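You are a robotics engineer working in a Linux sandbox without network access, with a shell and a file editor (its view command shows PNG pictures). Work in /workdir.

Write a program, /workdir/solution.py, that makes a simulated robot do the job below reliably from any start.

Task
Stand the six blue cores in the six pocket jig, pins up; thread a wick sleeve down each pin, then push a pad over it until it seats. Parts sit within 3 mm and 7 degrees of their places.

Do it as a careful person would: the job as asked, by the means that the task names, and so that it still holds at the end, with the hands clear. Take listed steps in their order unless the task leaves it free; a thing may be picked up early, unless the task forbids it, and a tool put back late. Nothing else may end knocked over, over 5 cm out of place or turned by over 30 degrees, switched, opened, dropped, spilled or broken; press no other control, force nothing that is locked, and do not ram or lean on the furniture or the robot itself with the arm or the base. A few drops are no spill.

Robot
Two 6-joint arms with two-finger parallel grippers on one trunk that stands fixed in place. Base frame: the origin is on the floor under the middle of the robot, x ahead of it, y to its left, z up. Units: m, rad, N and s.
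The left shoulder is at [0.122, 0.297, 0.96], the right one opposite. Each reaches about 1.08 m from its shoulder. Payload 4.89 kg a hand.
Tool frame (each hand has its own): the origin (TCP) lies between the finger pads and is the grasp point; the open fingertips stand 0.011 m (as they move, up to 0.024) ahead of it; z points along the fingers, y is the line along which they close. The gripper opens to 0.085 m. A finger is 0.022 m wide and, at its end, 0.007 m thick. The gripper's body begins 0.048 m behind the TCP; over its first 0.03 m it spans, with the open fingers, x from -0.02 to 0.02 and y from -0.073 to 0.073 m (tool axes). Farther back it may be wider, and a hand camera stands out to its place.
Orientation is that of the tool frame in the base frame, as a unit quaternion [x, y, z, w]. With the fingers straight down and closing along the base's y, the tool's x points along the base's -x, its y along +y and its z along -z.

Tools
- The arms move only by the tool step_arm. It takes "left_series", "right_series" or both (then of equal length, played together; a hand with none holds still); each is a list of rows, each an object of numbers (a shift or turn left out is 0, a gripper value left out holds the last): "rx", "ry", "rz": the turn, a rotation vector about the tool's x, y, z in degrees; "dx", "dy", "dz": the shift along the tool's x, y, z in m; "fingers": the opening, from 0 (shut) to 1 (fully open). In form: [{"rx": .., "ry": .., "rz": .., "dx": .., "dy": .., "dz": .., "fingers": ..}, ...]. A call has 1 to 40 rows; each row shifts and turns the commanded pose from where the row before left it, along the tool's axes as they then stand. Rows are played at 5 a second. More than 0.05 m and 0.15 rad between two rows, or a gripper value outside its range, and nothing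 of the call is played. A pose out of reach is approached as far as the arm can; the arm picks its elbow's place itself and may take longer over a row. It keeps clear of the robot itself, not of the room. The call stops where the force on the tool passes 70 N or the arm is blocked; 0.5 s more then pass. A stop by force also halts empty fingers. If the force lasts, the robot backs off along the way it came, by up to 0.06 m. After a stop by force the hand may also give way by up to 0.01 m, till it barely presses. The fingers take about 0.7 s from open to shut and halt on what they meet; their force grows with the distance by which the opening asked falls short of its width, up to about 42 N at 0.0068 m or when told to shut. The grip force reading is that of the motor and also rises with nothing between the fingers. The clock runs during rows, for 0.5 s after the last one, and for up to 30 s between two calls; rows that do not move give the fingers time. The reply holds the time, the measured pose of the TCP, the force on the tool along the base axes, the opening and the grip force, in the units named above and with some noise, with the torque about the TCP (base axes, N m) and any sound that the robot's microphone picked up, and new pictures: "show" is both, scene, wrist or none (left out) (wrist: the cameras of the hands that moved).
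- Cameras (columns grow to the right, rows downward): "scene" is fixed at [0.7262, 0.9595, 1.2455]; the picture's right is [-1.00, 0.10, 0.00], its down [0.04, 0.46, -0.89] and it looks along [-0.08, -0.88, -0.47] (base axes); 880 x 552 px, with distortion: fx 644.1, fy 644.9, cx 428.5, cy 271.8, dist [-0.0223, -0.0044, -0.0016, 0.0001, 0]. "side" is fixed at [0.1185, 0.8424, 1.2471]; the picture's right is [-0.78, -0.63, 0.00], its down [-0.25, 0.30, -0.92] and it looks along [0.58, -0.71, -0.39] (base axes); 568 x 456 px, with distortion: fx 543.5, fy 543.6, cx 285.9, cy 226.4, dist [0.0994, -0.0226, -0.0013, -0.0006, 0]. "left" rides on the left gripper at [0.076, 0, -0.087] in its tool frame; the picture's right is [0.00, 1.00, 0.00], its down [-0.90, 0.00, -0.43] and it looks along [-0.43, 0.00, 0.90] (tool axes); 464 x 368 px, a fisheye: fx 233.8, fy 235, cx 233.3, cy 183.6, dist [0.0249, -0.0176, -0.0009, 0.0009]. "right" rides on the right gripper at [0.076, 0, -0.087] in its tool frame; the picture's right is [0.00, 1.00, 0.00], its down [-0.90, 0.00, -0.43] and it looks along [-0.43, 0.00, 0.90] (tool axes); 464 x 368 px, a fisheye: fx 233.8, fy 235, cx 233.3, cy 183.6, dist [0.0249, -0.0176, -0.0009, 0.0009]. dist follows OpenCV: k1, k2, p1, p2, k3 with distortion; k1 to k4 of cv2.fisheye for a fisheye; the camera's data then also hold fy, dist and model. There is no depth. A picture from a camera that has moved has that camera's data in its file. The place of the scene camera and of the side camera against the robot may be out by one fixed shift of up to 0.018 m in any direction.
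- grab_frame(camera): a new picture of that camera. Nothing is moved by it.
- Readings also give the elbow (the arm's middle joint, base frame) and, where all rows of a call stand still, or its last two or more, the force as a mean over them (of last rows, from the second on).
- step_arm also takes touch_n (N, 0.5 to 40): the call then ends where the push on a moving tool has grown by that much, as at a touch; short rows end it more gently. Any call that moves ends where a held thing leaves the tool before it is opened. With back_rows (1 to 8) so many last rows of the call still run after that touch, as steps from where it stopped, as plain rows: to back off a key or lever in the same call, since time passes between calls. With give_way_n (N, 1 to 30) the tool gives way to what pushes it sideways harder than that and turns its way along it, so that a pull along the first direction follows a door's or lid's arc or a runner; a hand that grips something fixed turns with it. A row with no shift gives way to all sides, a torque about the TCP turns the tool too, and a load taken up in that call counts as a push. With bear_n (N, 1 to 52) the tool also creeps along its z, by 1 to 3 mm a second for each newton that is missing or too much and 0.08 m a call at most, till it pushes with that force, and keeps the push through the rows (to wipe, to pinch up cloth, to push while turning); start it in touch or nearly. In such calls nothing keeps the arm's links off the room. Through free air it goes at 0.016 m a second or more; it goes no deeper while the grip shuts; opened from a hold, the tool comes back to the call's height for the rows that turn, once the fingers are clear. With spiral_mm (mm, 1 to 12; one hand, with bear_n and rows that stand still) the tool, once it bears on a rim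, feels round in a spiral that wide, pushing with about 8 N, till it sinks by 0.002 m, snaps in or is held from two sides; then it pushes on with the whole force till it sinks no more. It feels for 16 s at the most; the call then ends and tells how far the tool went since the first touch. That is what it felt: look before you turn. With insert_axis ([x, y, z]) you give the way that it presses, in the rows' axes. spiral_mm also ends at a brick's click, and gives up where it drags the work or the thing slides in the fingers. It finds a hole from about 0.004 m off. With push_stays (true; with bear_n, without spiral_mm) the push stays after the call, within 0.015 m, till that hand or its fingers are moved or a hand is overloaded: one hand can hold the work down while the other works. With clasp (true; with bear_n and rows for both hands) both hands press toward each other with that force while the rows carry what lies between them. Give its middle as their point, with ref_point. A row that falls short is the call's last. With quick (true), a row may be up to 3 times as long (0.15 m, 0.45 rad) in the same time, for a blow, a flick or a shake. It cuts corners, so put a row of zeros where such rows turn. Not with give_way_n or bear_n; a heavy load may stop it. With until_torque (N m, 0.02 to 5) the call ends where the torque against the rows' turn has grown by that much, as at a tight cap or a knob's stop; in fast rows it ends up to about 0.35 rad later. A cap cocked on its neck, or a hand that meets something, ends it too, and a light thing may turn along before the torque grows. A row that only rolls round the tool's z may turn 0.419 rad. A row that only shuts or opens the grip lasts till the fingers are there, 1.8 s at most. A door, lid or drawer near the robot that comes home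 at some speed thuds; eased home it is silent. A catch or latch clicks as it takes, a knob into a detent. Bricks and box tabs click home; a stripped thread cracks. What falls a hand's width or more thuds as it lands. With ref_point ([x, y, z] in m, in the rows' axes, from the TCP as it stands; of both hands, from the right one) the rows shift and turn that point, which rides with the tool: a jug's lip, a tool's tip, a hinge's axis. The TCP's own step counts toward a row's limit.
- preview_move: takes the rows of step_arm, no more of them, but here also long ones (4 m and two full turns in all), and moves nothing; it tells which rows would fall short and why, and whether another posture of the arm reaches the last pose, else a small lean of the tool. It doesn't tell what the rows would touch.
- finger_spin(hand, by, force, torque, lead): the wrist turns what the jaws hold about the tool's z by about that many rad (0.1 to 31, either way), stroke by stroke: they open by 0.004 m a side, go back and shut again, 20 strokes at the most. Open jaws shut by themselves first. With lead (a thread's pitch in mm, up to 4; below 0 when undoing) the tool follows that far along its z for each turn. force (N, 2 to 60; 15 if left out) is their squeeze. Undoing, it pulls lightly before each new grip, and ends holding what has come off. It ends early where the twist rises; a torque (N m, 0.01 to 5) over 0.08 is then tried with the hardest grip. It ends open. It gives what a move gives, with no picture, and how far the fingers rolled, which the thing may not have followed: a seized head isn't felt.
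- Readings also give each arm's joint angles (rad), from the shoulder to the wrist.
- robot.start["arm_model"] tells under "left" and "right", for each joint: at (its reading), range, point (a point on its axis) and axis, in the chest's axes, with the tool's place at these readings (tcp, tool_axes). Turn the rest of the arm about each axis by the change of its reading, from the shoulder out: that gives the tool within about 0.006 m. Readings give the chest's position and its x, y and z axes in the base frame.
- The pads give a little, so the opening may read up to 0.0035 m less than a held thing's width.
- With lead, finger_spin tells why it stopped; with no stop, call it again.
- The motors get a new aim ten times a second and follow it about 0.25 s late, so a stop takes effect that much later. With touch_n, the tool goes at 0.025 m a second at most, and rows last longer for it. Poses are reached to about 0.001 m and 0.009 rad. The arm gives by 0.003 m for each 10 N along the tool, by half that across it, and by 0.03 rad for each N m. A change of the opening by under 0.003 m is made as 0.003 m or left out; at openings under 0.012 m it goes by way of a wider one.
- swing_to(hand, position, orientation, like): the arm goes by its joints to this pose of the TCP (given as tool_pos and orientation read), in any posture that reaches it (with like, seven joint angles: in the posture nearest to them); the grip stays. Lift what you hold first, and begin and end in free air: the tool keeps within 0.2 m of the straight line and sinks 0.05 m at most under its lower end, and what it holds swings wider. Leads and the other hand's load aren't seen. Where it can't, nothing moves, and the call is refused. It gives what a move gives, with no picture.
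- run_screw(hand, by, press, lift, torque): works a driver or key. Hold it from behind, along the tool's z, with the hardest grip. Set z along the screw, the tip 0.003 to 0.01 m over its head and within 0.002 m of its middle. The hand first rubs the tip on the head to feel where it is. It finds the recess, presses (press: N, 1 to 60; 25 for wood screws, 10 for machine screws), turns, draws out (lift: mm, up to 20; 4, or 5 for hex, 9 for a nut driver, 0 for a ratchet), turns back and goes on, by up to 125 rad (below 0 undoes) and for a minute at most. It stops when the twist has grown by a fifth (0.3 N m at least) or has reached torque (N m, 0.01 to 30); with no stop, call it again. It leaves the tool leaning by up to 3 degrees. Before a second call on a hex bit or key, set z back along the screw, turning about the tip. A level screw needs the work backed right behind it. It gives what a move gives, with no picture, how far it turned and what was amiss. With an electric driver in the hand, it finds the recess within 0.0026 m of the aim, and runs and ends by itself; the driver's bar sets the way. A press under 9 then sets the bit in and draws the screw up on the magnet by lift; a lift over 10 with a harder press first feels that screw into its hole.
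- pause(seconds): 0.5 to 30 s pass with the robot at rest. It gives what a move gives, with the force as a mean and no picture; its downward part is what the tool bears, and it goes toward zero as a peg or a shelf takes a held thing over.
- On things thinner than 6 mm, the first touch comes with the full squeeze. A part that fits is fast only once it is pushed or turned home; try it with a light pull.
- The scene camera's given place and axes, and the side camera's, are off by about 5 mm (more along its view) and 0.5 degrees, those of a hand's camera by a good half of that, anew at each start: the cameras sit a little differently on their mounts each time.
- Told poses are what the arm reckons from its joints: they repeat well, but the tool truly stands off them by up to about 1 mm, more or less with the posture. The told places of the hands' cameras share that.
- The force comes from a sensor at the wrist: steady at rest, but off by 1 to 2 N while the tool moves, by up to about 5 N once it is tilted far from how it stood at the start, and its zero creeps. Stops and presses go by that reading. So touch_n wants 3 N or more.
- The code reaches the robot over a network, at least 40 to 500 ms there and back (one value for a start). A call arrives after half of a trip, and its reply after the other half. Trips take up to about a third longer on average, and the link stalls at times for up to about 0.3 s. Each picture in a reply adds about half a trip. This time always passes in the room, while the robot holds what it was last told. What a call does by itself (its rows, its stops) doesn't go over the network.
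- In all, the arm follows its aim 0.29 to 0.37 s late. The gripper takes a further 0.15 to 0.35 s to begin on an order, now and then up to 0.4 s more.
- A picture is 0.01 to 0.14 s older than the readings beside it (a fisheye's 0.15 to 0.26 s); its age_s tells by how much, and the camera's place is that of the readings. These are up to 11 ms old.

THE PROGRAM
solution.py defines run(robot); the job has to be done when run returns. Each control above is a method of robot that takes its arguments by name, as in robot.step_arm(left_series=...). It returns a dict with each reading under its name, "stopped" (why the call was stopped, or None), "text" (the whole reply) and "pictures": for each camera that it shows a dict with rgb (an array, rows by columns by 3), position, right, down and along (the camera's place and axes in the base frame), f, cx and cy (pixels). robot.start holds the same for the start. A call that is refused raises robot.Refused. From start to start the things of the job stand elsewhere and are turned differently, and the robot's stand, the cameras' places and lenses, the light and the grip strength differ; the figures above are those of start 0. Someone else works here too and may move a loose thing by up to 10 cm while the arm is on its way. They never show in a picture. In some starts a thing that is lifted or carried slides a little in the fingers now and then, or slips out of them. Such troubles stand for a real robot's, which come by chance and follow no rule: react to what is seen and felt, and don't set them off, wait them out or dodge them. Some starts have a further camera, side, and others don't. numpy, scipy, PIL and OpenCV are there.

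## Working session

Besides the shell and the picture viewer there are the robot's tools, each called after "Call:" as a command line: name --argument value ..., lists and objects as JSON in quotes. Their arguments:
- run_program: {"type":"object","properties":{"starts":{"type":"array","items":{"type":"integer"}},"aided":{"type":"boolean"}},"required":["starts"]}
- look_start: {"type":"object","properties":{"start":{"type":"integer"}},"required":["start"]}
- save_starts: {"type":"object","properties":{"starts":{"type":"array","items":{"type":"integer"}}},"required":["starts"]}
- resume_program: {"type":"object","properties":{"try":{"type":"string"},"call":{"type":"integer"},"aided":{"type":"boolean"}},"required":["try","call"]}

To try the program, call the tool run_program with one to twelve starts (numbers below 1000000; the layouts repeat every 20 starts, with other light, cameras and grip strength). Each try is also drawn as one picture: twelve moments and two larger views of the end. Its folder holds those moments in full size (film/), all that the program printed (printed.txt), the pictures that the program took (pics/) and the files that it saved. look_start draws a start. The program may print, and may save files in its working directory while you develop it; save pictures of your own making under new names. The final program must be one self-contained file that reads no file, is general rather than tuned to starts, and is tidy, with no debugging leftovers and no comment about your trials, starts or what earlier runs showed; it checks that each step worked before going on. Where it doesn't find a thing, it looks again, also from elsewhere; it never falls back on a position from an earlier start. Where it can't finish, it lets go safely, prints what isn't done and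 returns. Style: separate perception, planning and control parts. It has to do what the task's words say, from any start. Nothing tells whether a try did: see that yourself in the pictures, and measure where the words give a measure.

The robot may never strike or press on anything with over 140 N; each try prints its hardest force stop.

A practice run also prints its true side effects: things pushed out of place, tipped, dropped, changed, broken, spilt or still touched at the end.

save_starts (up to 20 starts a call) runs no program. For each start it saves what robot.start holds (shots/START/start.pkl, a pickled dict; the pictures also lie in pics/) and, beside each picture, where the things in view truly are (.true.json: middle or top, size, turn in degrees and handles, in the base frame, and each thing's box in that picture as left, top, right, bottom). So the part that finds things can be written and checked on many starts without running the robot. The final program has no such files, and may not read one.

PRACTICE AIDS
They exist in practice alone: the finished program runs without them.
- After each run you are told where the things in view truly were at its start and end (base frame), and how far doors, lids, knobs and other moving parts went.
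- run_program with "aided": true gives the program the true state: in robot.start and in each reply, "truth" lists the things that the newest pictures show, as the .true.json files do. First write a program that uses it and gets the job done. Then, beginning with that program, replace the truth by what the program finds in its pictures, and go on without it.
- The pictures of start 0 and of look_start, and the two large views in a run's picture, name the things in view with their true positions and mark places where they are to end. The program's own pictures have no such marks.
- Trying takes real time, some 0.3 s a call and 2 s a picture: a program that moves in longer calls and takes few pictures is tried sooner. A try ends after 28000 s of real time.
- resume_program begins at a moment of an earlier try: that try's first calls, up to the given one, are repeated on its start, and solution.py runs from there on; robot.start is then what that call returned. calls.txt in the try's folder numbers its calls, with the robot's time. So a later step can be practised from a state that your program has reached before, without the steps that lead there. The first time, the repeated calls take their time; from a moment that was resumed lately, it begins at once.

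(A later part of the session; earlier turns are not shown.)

```bash
cd /workdir && cat src/10_*.py src/11_*.py src/12_*.py
```

```text
# ======================================================================================
# Perception
# ======================================================================================

FAINT_EDGE = 12.0      # grey levels a pixel at which an edge counts half
EDGE_SCATTER = 1.5     # pixels, allowing for errors that neighbouring edge points share


class View:
    """One picture of a hand camera, with the hand's pose and opening at that moment."""

    def __init__(self, picture, mount, opening):
        axes = np.array([picture["right"], picture["down"], picture["along"]]).T
        self.told = make_pose(picture["position"], Rotation.from_matrix(axes).as_matrix())
        self.mount, self.opening = mount, opening
        self.tool = self.told @ inverse(mount.nominal)
        self.rgb = np.asarray(picture["rgb"], np.float32)
        self.focal = np.array([picture["f"], picture["fy"]])
        self.middle = np.array([picture["cx"], picture["cy"]])
        self.distortion = np.array(picture["dist"])
        self._clear, self._tensors = None, {}

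    @property
    def pose(self):
        return self.told @ self.mount.correction

    @property
    def eye(self):
        return self.pose[:3, 3]

    def _bend(self, angle):
        return np.polyval([*self.distortion[::-1], 1.0], angle ** 2)

    def project(self, points, pose=None):
        pose = self.pose if pose is None else pose
        local = (np.asarray(points, float) - pose[:3, 3]) @ pose[:3, :3]
        radius = np.hypot(local[..., 0], local[..., 1]) + 1e-12
        angle = np.arctan2(radius, local[..., 2])
        scale = np.minimum(angle, 1.5) * self._bend(np.minimum(angle, 1.5)) / radius
        return local[..., :2] * scale[..., None] * self.focal + self.middle

    def ray(self, pixels):
        flat = (np.asarray(pixels, float) - self.middle) / self.focal
        radius = angle = np.hypot(flat[..., 0], flat[..., 1]) + 1e-12
        for _ in range(6):
            angle = radius / self._bend(angle)
        sideways = flat * (np.sin(angle) / radius)[..., None]
        return np.concatenate([sideways, np.cos(angle)[..., None]], -1) @ self.pose[:3, :3].T

    def on_plane(self, pixels, point, normal=Z):
        ray = self.ray(pixels)
        return self.eye + ray * ((point - self.eye) @ normal / (ray @ normal))[..., None]

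    def at(self, pixels, image=None):
        """Interpolated values of the picture, or of a map of the same size."""
        image = self.rgb if image is None else image
        pixels = np.asarray(pixels, np.float32)
        sheet = pixels.reshape(-1, pixels.shape[-2] if pixels.ndim > 1 else 1, 2)
        values = cv2.remap(image, sheet[..., 0], sheet[..., 1], cv2.INTER_LINEAR)
        return values.reshape(pixels.shape[:-1] + image.shape[2:])

    def sample(self, points, image=None):
        return self.at(self.project(points), image)

    def contrast(self, pixels, normals, blur):
        """Change of colour along the normals, less half of that across them."""
        if blur not in self._tensors:
            smooth = cv2.GaussianBlur(self.rgb, (0, 0), blur)
            down, across = np.gradient(smooth, axis=(0, 1))
            self._tensors[blur] = np.dstack([(a * b).sum(axis=-1) for a, b in
                                             ((across, across), (across, down), (down, down))])
        xx, xy, yy = np.moveaxis(self.at(pixels, self._tensors[blur]), -1, 0)
        along = xx * normals[..., 0] ** 2 + 2 * xy * normals[..., 0] * normals[..., 1] + yy * normals[..., 1] ** 2
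        return np.maximum(np.sqrt(np.abs(along)) - 0.5 * np.sqrt(np.abs(xx + yy - along)), 0)

    @property
    def clear(self):
        """1 where the picture shows the room, 0 on the lens's rim and on the hand itself."""
        if self._clear is None:
            rows, columns = np.indices(self.rgb.shape[:2])
            radius = np.hypot(*((np.dstack([columns, rows]) - self.middle) / self.focal).T).T
            clear = (radius < 0.97).astype(np.uint8)
            clear[:2], clear[-2:], clear[:, :2], clear[:, -2:] = 0, 0, 0, 0
            hand = np.zeros_like(clear)
            for low, high in hand_boxes(self.opening)[:-HOUSING_BOXES]:
                outline = self.project(apply(self.tool, box_points(low, high, 0.02)))
                cv2.fillConvexPoly(hand, cv2.convexHull(np.rint(outline).astype(np.int32)), 1)
            grown = 3 if self.mount.calibrated else 21
            clear[cv2.dilate(hand, np.ones((grown, grown), np.uint8)) > 0] = 0
            self._clear = clear.astype(np.float32)
        return self._clear

    def shows(self, points):
        return self.sample(points, self.clear) > 0.99

    def behind(self, load):
        """The same view, less what a part in the hand hides."""
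        view = copy.copy(self)
        view._clear = self.clear.copy()
        for solid in load.kind.bulk:
            rim = self.project(apply(self.tool @ load.pose, solid.vertices))
            cv2.fillConvexPoly(view._clear, cv2.convexHull(np.rint(rim).astype(np.int32)), 0)
        view._clear = cv2.erode(view._clear, np.ones((3, 3), np.uint8))
        return view

    def with_hand(self):
        """The same view, with the hand itself counted as visible."""
        view = copy.copy(self)
        view._clear = np.ones_like(self.clear)
        return view


@dataclass
class Mount:
    """Where a camera sits on its hand: as told, and the correction found by calibration."""
    nominal: np.ndarray
    correction: np.ndarray = field(default_factory=lambda: np.eye(4))
    calibrated: bool = False


def grid(origin, across, down, half_across, half_down, step):
    """Points of a plane patch, as rows along 'down' and columns along 'across'."""
    a, b = (step * np.arange(-round(h / step), round(h / step) + 1) for h in (half_across, half_down))
    return origin + a[None, :, None] * across + b[:, None, None] * down


def peak(values):
    """Index, to a fraction, of the largest value along the last axis."""
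    index = np.clip(values.argmax(-1), 1, values.shape[-1] - 2)
    a, b, c = (np.take_along_axis(values, index[..., None] + k, -1)[..., 0] for k in (-1, 0, 1))
    return index + np.clip(0.5 * (a - c) / np.minimum(a - 2 * b + c, -1e-9), -1, 1)



def outline(solids, view, pose):
    """Points on the edges of a model that the view shows and their directions, in the model's frame.

    Also gives each point's share, which is less than 1 where edges fall together in the picture.
    """
    eye = apply(inverse(pose), view.eye)
    starts, runs = (np.vstack(column) for column in zip(*(solid.edges(eye) for solid in solids)))
    spacing = 2.0 * np.linalg.norm(eye) / view.focal[0]
    lengths = np.linalg.norm(np.cross(runs, unit(eye)), axis=1) / spacing
    ends = np.cumsum(lengths)
    marks = np.arange(0.5, ends[-1])
    edge = np.searchsorted(ends, marks)
    points = starts[edge] + runs[edge] * (1 - (ends[edge] - marks) / lengths[edge])[:, None]
    seen = view.shows(apply(pose, points))
    for solid in solids:
        seen &= ~solid.hides(points, eye)
    pixels = view.project(apply(pose, points[seen]))
    crowd = cKDTree(pixels).query_ball_point(pixels, 1.7, return_length=True)
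    return points[seen], unit(runs[edge][seen]), 1 / np.maximum(crowd, 1)


def in_picture(view, points, directions):
    """Pixels of points on edges, and the edges' normals in the picture."""
    pixels = view.project(points)
    return pixels, unit(view.project(points + 0.1 * MM * directions) - pixels)[..., ::-1] * [1, -1]


def edge_scores(solids, views, poses, blur):
    """How well the model's edges lie on edges of the pictures at each of some poses of like attitude."""
    poses = np.asarray(poses)
    total, count = np.zeros(len(poses)), 1
    for view in views:
        points, directions, shares = outline(solids, view, poses[len(poses) // 2])
        if len(points):
            turned = poses[:, :3, :3].transpose(0, 2, 1)
            pixels, normals = in_picture(view, points @ turned + poses[:, None, :3, 3], directions @ turned)
            contrast = view.contrast(pixels, normals, blur)
            total += contrast / (contrast + FAINT_EDGE) @ shares
            count += shares.sum()
    return total / count


def nearest_edges(view, pixels, normals, reach):
    """For each pixel, how far along its normal the likeliest edge lies, and how distinct it is."""
    steps = np.arange(-6, 7) * min(reach / 3, 1.0)
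    profile = view.contrast(pixels[:, None] + steps[:, None] * normals[:, None], normals[:, None], 0.6)
    before, here, after = profile[:, :-2], profile[:, 1:-1], profile[:, 2:]
    strength = here / (here + FAINT_EDGE) * (here >= before) * (here > after)
    offsets = steps[1:-1] + (steps[1] - steps[0]) * 0.5 * (before - after) / np.minimum(before - 2 * here + after, -1e-9)
    best = (strength * np.exp(-0.5 * (offsets / reach) ** 2)).argmax(axis=1)[:, None]
    offsets, strength = (np.take_along_axis(values, best, 1)[:, 0] for values in (offsets, strength))
    return np.where(strength > 0, offsets, 0), strength


def refine(solids, views, pose, freedom):
    """Fit a model's pose to the edges in the pictures; returns it and the share of edges found.

    Each row of 'freedom' is a motion (shift, then turn about the base's origin) as large as is plausible.
    """
    amounts, fitted, support = np.zeros(len(freedom)), pose, 0.0
    for reach in (3.0, 3.0, 2.0, 1.5, 1.2, 1.2):
        rows = []
        for view in views:
            points, directions, shares = outline(solids, view, fitted)
            if len(points):
                points = apply(fitted, points)
                pixels, normals = in_picture(view, points, directions @ fitted[:3, :3].T)
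                moves = freedom[:, None, :3] + np.cross(freedom[:, None, 3:], points)
                slopes = ((view.project(points + 0.01 * moves) - pixels) * normals).sum(axis=-1).T / 0.01
                rows.append(np.column_stack([slopes, *nearest_edges(view, pixels, normals, reach), shares]))
        if not rows:
            return pose, 0.0
        rows = np.vstack(rows)
        slopes, (offsets, strength, shares) = rows[:, :-3], rows[:, -3:].T
        step = np.zeros(len(freedom))
        for _ in range(3):
            weights = shares * strength / (1 + ((offsets - slopes @ step) / (0.5 * reach)) ** 2) / EDGE_SCATTER ** 2
            normal = slopes.T * weights
            step = np.linalg.solve(normal @ slopes + np.eye(len(step)), normal @ offsets - amounts)
        amounts += step
        fitted = moved(fitted, step @ freedom)
        support = np.average(strength * np.exp(-0.5 * ((offsets - slopes @ step) / 0.8) ** 2), weights=shares)
    return fitted, support


def moved(pose, motion):
    """The pose after a small motion (shift, then turn about the base's origin)."""
    position = pose[:3, 3]
    return make_pose(position + motion[:3] + np.cross(motion[3:], position), turn(motion[3:]) @ pose[:3, :3])


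def motions(pivot, shifts=(), turns=()):
    """Rows of freedom for a fit: these shifts, and these turns about the pivot."""
    return np.array([[*shift, 0, 0, 0] for shift in shifts] + [[*np.cross(pivot, swing), *swing] for swing in turns])


def best_shift(solids, views, pose, shifts, blur=1.0):
    """The pose, shifted by that one of the shifts at which the model's edges fit best."""
    poses = np.tile(pose, (len(shifts), 1, 1))
    poses[:, :3, 3] += shifts
    scores = edge_scores(solids, views, poses, blur)
    return poses[scores.argmax()], scores.max()


def square(half, step):
    """Level shifts on a grid."""
    return grid(0, X, Y, half, half, step).reshape(-1, 3)

def orange_map(rgb):
    red, green, blue = np.moveaxis(rgb, -1, 0)
    hue = (green - blue) / np.maximum(red - blue, 1)
    return red * ((red - blue > 0.17 * red + 8) & (hue > 0.2) & (hue < 0.74))


def pocket_offsets():
    return (np.arange(POCKETS) - (POCKETS - 1) / 2) * POCKET_PITCH


def jig_pose(middle, angle):
    """The jig's frame: amid the pockets' rims, x along the row, y towards the robot."""
    return make_pose(middle, turn(Z * angle))


def find_jig(view):
    """Rough pose of the jig from one picture, by matching its row of orange rims."""
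    step = 1.5 * MM
    low, high = np.array(WORKSPACE)
    middle = np.array([*(low + high) / 2, BENCH_GUESS + POCKET_HEIGHT])
    points = grid(middle, X, Y, *(high - low) / 2, step)
    image = view.sample(points, orange_map(view.rgb) * view.clear)
    patch = grid(0, X, Y, 0.19, 0.19, step)
    best = (0.0, None)
    for angle in np.radians(np.arange(0, 180, 2.5)):
        local = patch @ turn(Z * angle)
        along = np.abs(local[..., 0] % POCKET_PITCH - POCKET_PITCH / 2)
        within = lambda size: (along < size[0] / 2) & (np.abs(local[..., 1]) < size[1] / 2)
        row = np.abs(local[..., 0]) < POCKETS * POCKET_PITCH / 2
        template = (row * (within(POCKET_BLOCK) - 2.0 * within(POCKET_HOLE))).astype(np.float32)
        score = cv2.filter2D(image, -1, template, borderType=cv2.BORDER_CONSTANT)
        score /= np.maximum(template, 0).sum()
        if score.max() > best[0]:
            best = (score.max(), jig_pose(points.reshape(-1, 3)[score.argmax()], angle))
    return best[1] if best[0] > 60 else None


def measure_pockets(view, jig, search):
    """Pixels of the middles of those pockets' rims that the view shows well, by pocket number."""
    row = [Prism(*(solid.high - solid.low)[:2] / MM, 0, 0, x=offset / MM)
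           for offset in pocket_offsets() for solid in POCKET.looks]
    jig, _ = best_shift(row, [view], jig, square(search, MM))
    pixels = {}
    for index, offset in enumerate(pocket_offsets()):
        pocket = jig @ make_pose(offset * X)
        corners = apply(pocket, 1.1 * POCKET.looks[0].corners)
        if unit(view.eye - pocket[:3, 3])[2] > 0.5 and view.shows(corners).all():
            pocket, _ = best_shift(POCKET.looks, [view], pocket, square(search / 4, MM / 2))
            pocket, support = refine(POCKET.looks, [view], pocket, motions(0, (5 * MM * X, 5 * MM * Y)))
            if support > 0.3:
                pixels[index] = view.project(pocket[:3, 3])
    return pixels


def measure_fingers(view):
    """Middles of the open fingers' grey strips, as pairs of base-frame point and pixel."""
    pairs, view = [], view.with_hand()
    for side in (-1, 1):
        middle = (FINGER_STRIP_AT + view.opening / 2 * Y) * [1, side, 1]
        strip = view.tool @ make_pose(middle, np.column_stack([Y, Z, X]))
        found, _ = best_shift([FINGER_STRIP], [view], strip, square(4 * MM, MM / 2) @ strip[:3, :3].T)
        found, support = refine([FINGER_STRIP], [view], found, motions(0, 5 * MM * strip[:3, :2].T))
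        if support > 0.4:
            pairs.append((strip[:3, 3], view.project(found[:3, 3])))
    return pairs


def calibrate(views, jig):
    """Fit the camera's mount and the jig's pose to the pockets and fingers in pictures of one hand.

    Each picture of the jig may be off by a small shift of its own, as the arm is. Sets the mount's
    correction and returns the jig's pose, or None if too little of it shows.
    """
    mount = views[0].mount
    spread = np.array([3 * MM, 3 * MM, 8 * MM, 0.004, 0.004, 0.004] + [0.35 * MM] * (3 * len(views)))
    state = np.array([*jig[:3, 3], np.arctan2(jig[1, 0], jig[0, 0]), *np.zeros(len(spread))])

    def errors(x):
        correction = make_pose(x[4:7], turn(x[7:10]))
        middles = apply(jig_pose(x[:3], x[3]), np.outer(pocket_offsets(), X))
        misses = [view.project(point, view.told @ correction) - pixel
                  for view, rims, strips, shift in zip(views, pockets, fingers, x[10:].reshape(-1, 3))
                  for point, pixel in [(middles[index] + shift, pixel) for index, pixel in rims.items()] + strips]
        return np.concatenate([np.ravel(misses) / 0.2, x[4:] / spread, [(x[2] - jig[2, 3]) / 0.02]])

    for search, rough in ((16 * MM, True), (4 * MM, False)):
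        pockets = [measure_pockets(view, jig_pose(state[:3], state[3]), search) for view in views]
        fingers = [[] if rough else measure_fingers(view) for view in views]
        if sum(map(len, pockets)) < 6:
            return None
        fit = least_squares(errors, state, loss="soft_l1", f_scale=1.5, x_scale=0.001)
        state = fit.x
        mount.correction = make_pose(state[4:7], turn(state[7:10]))
    mount.calibrated = True
    trace("calibrate", sum(map(len, pockets)) + 100 * sum(map(len, fingers)), state[4:7] * 1000, np.degrees(state[7:10]), state[:3] * 1000, np.degrees(state[3]), "rms px", 0.2 * np.sqrt(np.mean(fit.fun[:-len(spread) - 1] ** 2)), "shift", np.abs(state[10:]).max() * 1000)
    return jig_pose(state[:3], state[3])
```

```bash
cd /workdir && cat src/14_*.py src/16_*.py src/50_arm.py
```

```text
def greenness(rgb):
    return rgb[..., 1] - rgb[..., 0]


def paleness(rgb):
    red, green, blue = np.moveaxis(rgb, -1, 0)
    return np.float32((red > 0.9 * green) & (blue > 0.88 * red) & (blue < 1.15 * green) & (green > 130))


def blueness(rgb):
    return np.float32((rgb[..., 2] > 1.15 * rgb[..., 1] + 8) & (rgb[..., 2] > rgb[..., 0] + 35))


# How a part shows from above: its colour, the size of that patch, the colour's least share, the spacing.
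SIGNATURES = {CORE: (blueness, 15 * MM, 0.3, 20 * MM), SLEEVE: (paleness, 4 * MM, 0.5, 12 * MM),
              PAD: (paleness, 21 * MM, 0.55, 27 * MM)}
FLAT_ATTITUDES = {CORE: [(86, 0), (86, 180)], SLEEVE: [(90, 0)], PAD: [(90, 0), (0, 0)]}
LEANING_ATTITUDES = [(75, 0), (105, 0), (90, 20), (90, -20)]
FAINT_FIT, CLEAR_FIT = 0.3, 0.38      # shares of a model's edges that suggest a part, and that show it


class Overhead:
    """The bench from above, pieced together from pictures at one height; 'screens' are boxes that hide it."""

    def __init__(self, views, jig, screens, height, step=1.5 * MM):
        (x0, x1), (y0, y1) = SURVEYED
        self.step, self.bench = step, jig[2, 3] - POCKET_HEIGHT
        self.frame = jig @ make_pose([(x0 + x1) / 2, (y0 + y1) / 2, height - POCKET_HEIGHT])
        self.points = apply(self.frame, grid(0, X, Y, (x1 - x0) / 2, (y1 - y0) / 2, step))
        self.layers = []
        for view in views:
            pixels = view.project(self.points)
            steepness = unit(view.eye - self.points)[..., 2]
            weight = np.float32(view.at(pixels, view.clear) * steepness * (steepness > 0.55))
            eye = apply(inverse(self.frame), view.eye)
            for frame, low, high in screens:
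                corners = apply(inverse(self.frame) @ frame, list(itertools.product(*zip(low, high))))
                corners[:, 2] = np.clip(corners[:, 2], -height, 0.9 * eye[2])
                shadow = eye + (corners - eye) * (eye[2] / (eye[2] - corners[:, 2]))[:, None]
                cells = np.rint((shadow[:, :2] + [(x1 - x0) / 2, (y1 - y0) / 2]) / step).astype(np.int32)
                cv2.fillConvexPoly(weight, cv2.convexHull(cells), 0)
            self.layers.append((view.at(pixels), weight))
        self.weight = sum(weight for _, weight in self.layers)

    def mean(self, measure, size):
        """The measure, averaged over the pictures and over squares of that size; and how well each is seen."""
        window = (2 * round(size / self.step / 2) + 1,) * 2
        total = cv2.blur(sum(measure(rgb) * weight for rgb, weight in self.layers), window)
        weight = cv2.blur(self.weight, window)
        return total / np.maximum(weight, 1e-3), weight

    def spots(self, measure, size, least, apart):
        """Middles of the patches of about that size where the measure is high."""
        share, weight = self.mean(measure, size)
        share = cv2.GaussianBlur(share * np.minimum(weight / 0.5, 1), (0, 0), size / self.step / 3)
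        found = []
        while share.max() > least and len(found) < 30:
            found.append(self.points.reshape(-1, 3)[share.argmax()])
            share[np.linalg.norm(self.points - found[-1], axis=-1) < apart] = 0
        return found

    def find_holder(self, views, kind, sign):
        """The rack, which is greener than the bench (sign 1), or the tray, which is less so (sign -1)."""
        green, weight = self.mean(greenness, 0)
        image = sign * (green - np.median(green[weight > 0.3])) * (weight > 0.3)
        half = kind.bulk[0].high[:2]
        patch = grid(0, X, Y, 0.16, 0.16, 2 * self.step)
        best = (8.0, None)
        for angle in np.radians(np.arange(0, 180, 3)):
            beyond = (np.abs(patch @ turn(Z * angle))[..., :2] - half).max(axis=-1)
            inside, around = (beyond < 0) & (beyond > -0.02), (beyond > 0) & (beyond < 0.012)
            template = np.float32(inside / inside.sum() - around / around.sum())
            score = cv2.filter2D(np.float32(image[::2, ::2]), -1, template, borderType=cv2.BORDER_CONSTANT)
            if score.max() > best[0]:
                middle = self.points[::2, ::2].reshape(-1, 3)[score.argmax()]
                best = (score.max(), make_pose([*middle[:2], self.bench], self.frame[:3, :3] @ turn(Z * angle)))
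        if best[1] is None:
            return None
        near = best_views(views, best[1][:3, 3])
        swings = [best[1] @ make_pose(0, turn(Z * angle)) for angle in np.radians(np.arange(-4, 4.1, 1))]
        pose, _ = max((best_shift(kind.looks, near, pose, square(6 * MM, 1.5 * MM)) for pose in swings), key=second)
        pose, support = refine(kind.looks, near, pose, motions(pose[:3, 3], (5 * MM * X, 5 * MM * Y), [0.05 * Z]))
        trace("holder", kind.name, best[0], support)
        return Part(kind, pose) if support > 0.2 else None


def second(pair):
    return pair[1]


def best_views(views, point, count=3):
    """The nearest views that show the surroundings of a point."""
    around = point + square(0.015, 0.015)
    showing = [view for view in views if view.shows(around).all() and unit(view.eye - point)[2] > 0.2]
    return sorted(showing, key=lambda view: np.linalg.norm(view.eye - point))[:count]


def resting_pose(kind, rotation, anchor, spot, floor):
    """A part in this attitude on a floor at that height, with its anchor point over the spot."""
    lowest = min((solid.vertices @ rotation[2]).min() for solid in kind.looks)
    return make_pose([*(spot - rotation @ anchor)[:2], floor - lowest], rotation)


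def level_motions(part, shift, swing):
    return motions(part.middle, shift * np.eye(3)[:2], [swing * Z])


def free_motions(part, shift, swing):
    return motions(part.middle, shift * np.eye(3), swing * np.eye(3))


def anchor_of(kind):
    """The point of a part by which its colour gives it away."""
    return (CELL.low + CELL.high) / 2 if kind is CORE else kind.length / 2 * Z


def resting_trials(kind, views, spot, floor, attitudes):
    """The few poses about a spot, in these attitudes (pitch and roll), that fit the pictures best."""
    if kind is CORE:
        yaws, shifts = range(0, 360, 6), square(3 * MM, 1.5 * MM)
    else:
        yaws, shifts = range(0, 180, 10), square(8 * MM, 2 * MM if kind is PAD else MM)
    trials = []
    for (pitch, roll), yaw in itertools.product(attitudes, yaws):
        rotation = turn(Z * np.radians(yaw)) @ turn(X * np.radians(pitch)) @ turn(Z * np.radians(roll))
        pose = resting_pose(kind, rotation, anchor_of(kind), spot, floor)
        trials.append(best_shift(kind.looks, views, pose, shifts, 1.4))
    return [Part(kind, pose) for pose, _ in sorted(trials, key=second, reverse=True)[:4]]


def fit_loose(kind, views, spot, floor, close=False):
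    """The likeliest pose of a loose part about a spot, and the share of its edges found there.

    It is taken to rest flat on the floor unless a tilted pose fits clearly better.
    """
    trials = resting_trials(kind, views, spot, floor, FLAT_ATTITUDES[kind])
    flat = max((refine(kind.looks, views, trial.pose, level_motions(trial, 4 * MM, 0.12)) for trial in trials), key=second)
    if close and kind is PAD:
        trials += resting_trials(kind, views, spot, floor, LEANING_ATTITUDES)
    free = max((refine(kind.looks, views, trial.pose, free_motions(trial, 4 * MM, 0.15)) for trial in trials), key=second)
    TRACE["fit"] = np.array([flat[1], free[1], np.degrees(pose_gap(flat[0], free[0])[1]), (Part(kind, free[0]).middle - Part(kind, flat[0]).middle)[2] * 1000])
    return free if free[1] > flat[1] + 0.05 else flat


def refit(part, views, search):
    """A loose part's pose, corrected by a small level shift, and the share of its edges found."""
    looks = RACKED_SLEEVE if part.kind is SLEEVE and part.upright else part.kind.looks
    pose, _ = best_shift(looks, views, part.pose, square(search, MM / 2))
    return refine(looks, views, pose, level_motions(Part(part.kind, pose), 1.5 * MM, 0.03))


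def fit_closely(part, views, floor):
    if part.kind is SLEEVE and part.upright:
        return refit(part, views, 4 * MM)
    return fit_loose(part.kind, views, apply(part.pose, anchor_of(part.kind)), floor, close=True)


def find_racked(views, rack):
    """The sleeves that stand in the rack."""
    found = []
    for hole in RACK_HOLES:
        sleeve = Part(SLEEVE, rack.pose @ make_pose(hole))
        near = best_views(views, sleeve.middle)
        if near:
            sleeve.pose, support = refit(sleeve, near, 4 * MM)
            trace("  racked", support, tint(sleeve, near))
            if support > FAINT_FIT and tint(sleeve, near) < 0.33:
                found.append(sleeve)
    return found


def tint(sleeve, views):
    """How much greener than white a sleeve's place looks, as a share of the brightness."""
    axis = apply(sleeve.pose, np.outer(np.linspace(10, 20, 6) * MM, Z))
    colours = np.array([view.sample(axis) for view in views])
    return np.median(greenness(colours) / np.maximum(colours[..., 1], 1))


def find_loose(kind, overhead, views, floor_under, known=()):
    """Parts of one kind that lie about, the likeliest first; 'known' are things already accounted for."""
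    fits = []
    for spot in overhead.spots(*SIGNATURES[kind]):
        near = best_views(views, spot)
        if near and all(np.linalg.norm((spot - part.middle)[:2]) > part.kind.length for part in known):
            fits.append(fit_loose(kind, near, spot, floor_under(spot)))
            trace("  spot", kind.name, spot * 1000, TRACE["fit"])
    found = []
    for pose, support in sorted(fits, key=second, reverse=True):
        part = Part(kind, pose)
        if support > FAINT_FIT and all(np.linalg.norm(part.middle - other.middle) > 14 * MM for other in found):
            found.append(part)
    return found


def stack_looks(layers):
    """What shows of a pocket with that many parts in place, in the pocket's frame."""
    if layers == 0:
        return POCKET.looks
    shown = [(POCKET.looks[:1], 0.0), (CORE.looks[1:], CORE.seat), (SLEEVE.looks[:1], SLEEVE.seat), (PAD.looks[:1], PAD.seat)]
    return [solid.shifted(height * Z) for solids, height in shown[:layers + 1] for solid in solids]


def locate_jig(view, jig, layers):
    """The jig's pose as this very picture has it, given how many parts each pocket holds."""
    solids = [solid.shifted(offset * X) for offset, count in zip(pocket_offsets(), layers)
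              if count is not None for solid in stack_looks(count)]
    return refine(solids, [view], jig, motions(0, 0.8 * MM * np.eye(3)))


def locate_pin(view, pocket, layers):
    """The pocket's frame, moved onto the pin of the core that stands in it."""
    return refine(stack_looks(layers)[1:], [view], pocket, motions(pocket[:3, 3], 0.6 * MM * np.eye(3)[:2], [0.02 * Z]))


def measure_held(view, load):
    """The pose of a part in the fingers, where it may have slid, and the share of its edges found."""
    tool, start = view.tool, view.tool @ load.pose
    looks = SQUEEZED_PAD if load.kind is PAD else load.kind.looks
    across, closing, along = tool[:3, :3].T
    pivot = apply(tool, (fingertip(view.opening) - 8 * MM) * Z)
    steady, support = refine(looks, [view], start, motions(pivot, 0.6 * MM * tool[:3, :3].T, [0.01 * closing]))
    slid, _ = best_shift(looks, [view], start, np.outer(np.arange(-3, 14, 0.5) * MM, along))
    slid, slid_support = refine(looks, [view], slid,
                                motions(pivot, (2 * MM * along, 0.3 * MM * across, 0.6 * MM * closing), [0.02 * closing]))
    TRACE["held"] = np.array([support, slid_support, (slid - start)[:3, 3] @ along / MM])
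    if (slid - start)[:3, 3] @ along > 2.2 * MM and slid_support > support:
        return inverse(tool) @ slid, slid_support
    return inverse(tool) @ steady, support


def fit_seated(kind, views, pocket):
    """The pose of a core or pad in a pocket, where it may stand too high or turned, and its share of edges."""
    looks, yaws = (CORE.looks[1:], (0, 180)) if kind is CORE else (PAD.looks[:1], range(0, 180, 10))
    shifts = grid(16 * MM * Z, pocket[:3, 0], 2 * Z, 2 * MM, 8.5 * MM, 0.5 * MM).reshape(-1, 3)
    trials = [best_shift(looks, views, pocket @ make_pose(kind.seat * Z, turn(Z * np.radians(yaw))), shifts) for yaw in yaws]
    return max((refine(looks, views, pose, motions(pose[:3, 3], (0.7 * MM * X, 0.7 * MM * Y, 2 * MM * Z), [0.08 * Z]))
                for pose, _ in sorted(trials, key=second, reverse=True)[:3]), key=second)


def pad_yaw(view, pocket, height):
    """By how much a pad with its foot at that height is turned against its pocket, from a steep view."""
    trials = [best_shift(LIT_PAD_TOP, [view], pocket @ make_pose(height * Z, turn(Z * np.radians(yaw))),
                         square(2.5 * MM, MM / 2)) for yaw in range(0, 180, 6)]
    pose, support = max((refine(LIT_PAD_TOP, [view], pose, level_motions(Part(PAD, pose), 1.5 * MM, 0.1))
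                         for pose, _ in sorted(trials, key=second, reverse=True)[:3]), key=second)
    trace("  pad top", support)
    yaw = signed_angle(pocket[:3, 0], pose[:3, 0], Z)
    return (yaw + np.pi / 2) % np.pi - np.pi / 2 if support > CLEAR_FIT else None


def sleeve_share(view, pocket):
    """Near 1 if the stem over a pocket has edges as far apart as a sleeve's, near 0 if as a bare pin's."""
    step = MM / 4
    across = unit(np.cross(Z, view.eye - pocket[:3, 3]))
    patch = view.sample(grid(apply(pocket, 38 * MM * Z), across, Z, 6 * MM, 8 * MM, step))
    light = patch.sum(axis=-1, keepdims=True) + 30
    hues = np.dstack([patch / light, 0.1 * np.log(light)])
    edges = np.median(np.linalg.norm(np.gradient(hues, axis=1), axis=-1), axis=0)
    middles = len(edges) // 2 + np.arange(-6, 7)
    wide, narrow = (np.minimum(edges[middles - half], edges[middles + half]).max()
                    for half in (round(3.2 * MM / step), round(1.3 * MM / step)))
    return wide / max(wide + narrow, 1e-9)

# ======================================================================================
# Control
# ======================================================================================

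class Trouble(Exception):
    """A step did not go as planned."""


class Link:
    """The robot and its latest readings."""

    def __init__(self, robot):
        self.robot, self.readings = robot, dict(robot.start)

    def call(self, name, **arguments):
        try:
            reply = getattr(self.robot, name)(**arguments)
        except self.robot.Refused as refusal:
            raise Trouble(f"the robot refused {name}: {refusal}") from refusal
        self.readings.update(reply)
        trace_call(name, arguments, reply)
        return reply


class Arm:
    """One arm: its readings, its camera and its motions."""

    FULL_OPENING = 0.085
    ROWS_A_CALL = 40

    def __init__(self, link, name):
        self.link, self.name, self.aim = link, name, None
        self.kinematics = Kinematics(link.readings, name)
        told = View(link.readings["pictures"][name], Mount(np.eye(4)), self.opening).told
        self.mount = Mount(inverse(self.pose) @ told)

    def reading(self, key):
        return self.link.readings[f"{self.name}_{key}"]

    @property
    def pose(self):
        return make_pose(self.reading("tool_pos"), Rotation.from_quat(self.reading("orientation")).as_matrix())

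    @property
    def opening(self):
        return max(0.0, self.reading("width"))

    @property
    def force(self):
        return np.array(self.reading("ft_force"))

    def play(self, poses, opening=None, still=0, look=False, **options):
        """Run through the poses, one a row. Returns why the robot stopped early, or None."""
        pressing = self.aim is not None and pose_gap(self.aim, self.pose)[0] > 1.5 * MM
        start = self.aim if pressing else self.pose
        rows = []
        for before, after in zip([start] + poses, poses):
            step = inverse(before) @ after
            values = [*step[:3, 3], *np.degrees(turn_vector(step[:3, :3]))]
            rows.append(dict(zip(("dx", "dy", "dz", "rx", "ry", "rz"), map(float, values))))
        rows += [{} for _ in range(still)]
        if opening is not None:
            rows[0]["fingers"] = float(np.clip(opening / self.FULL_OPENING, 0, 1))
        for first in range(0, len(rows), self.ROWS_A_CALL):
            if look and first + self.ROWS_A_CALL >= len(rows):
                options["show"] = "wrist"
            series = {f"{self.name}_series": rows[first:first + self.ROWS_A_CALL]}
            reply = self.link.call("step_arm", **series, **options)
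            if reply["stopped"] or "out of reach" in reply["text"]:
                self.aim = None
                return reply["stopped"] or "out of reach"
        if poses:
            self.aim = poses[-1]
        return None

    def follow(self, poses, **options):
        """Run through the poses and make sure that the last one is reached."""
        stopped = self.play(poses, **options)
        if stopped:
            raise Trouble(f"the {self.name} arm stopped: {stopped}")
        if poses:
            distance, angle = pose_gap(self.pose, poses[-1])
            if distance > 6 * MM or angle > 0.04:
                raise Trouble(f"the {self.name} arm fell short by {distance / MM:.0f} mm")

    def slide(self, goal, step=0.02, **options):
        self.follow(straight(self.pose, goal, step), **options)

    def grip(self, opening):
        self.play([], opening=opening, still=1)
        return self.opening

    def view(self):
        """The picture that came with the latest reply."""
        view = View(self.link.readings["pictures"][self.name], self.mount, self.opening)
        TRACE["views"].append((TRACE["time"], self.name, TRACE.get("tag"), self.link.readings["pictures"][self.name], self.opening, self.link.readings.get("truth")))
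        return view

    def look(self, poses=()):
        """Go through the poses, come to rest and take a picture."""
        self.follow(list(poses), still=2 if poses else 1, look=True)
        return self.view()
```

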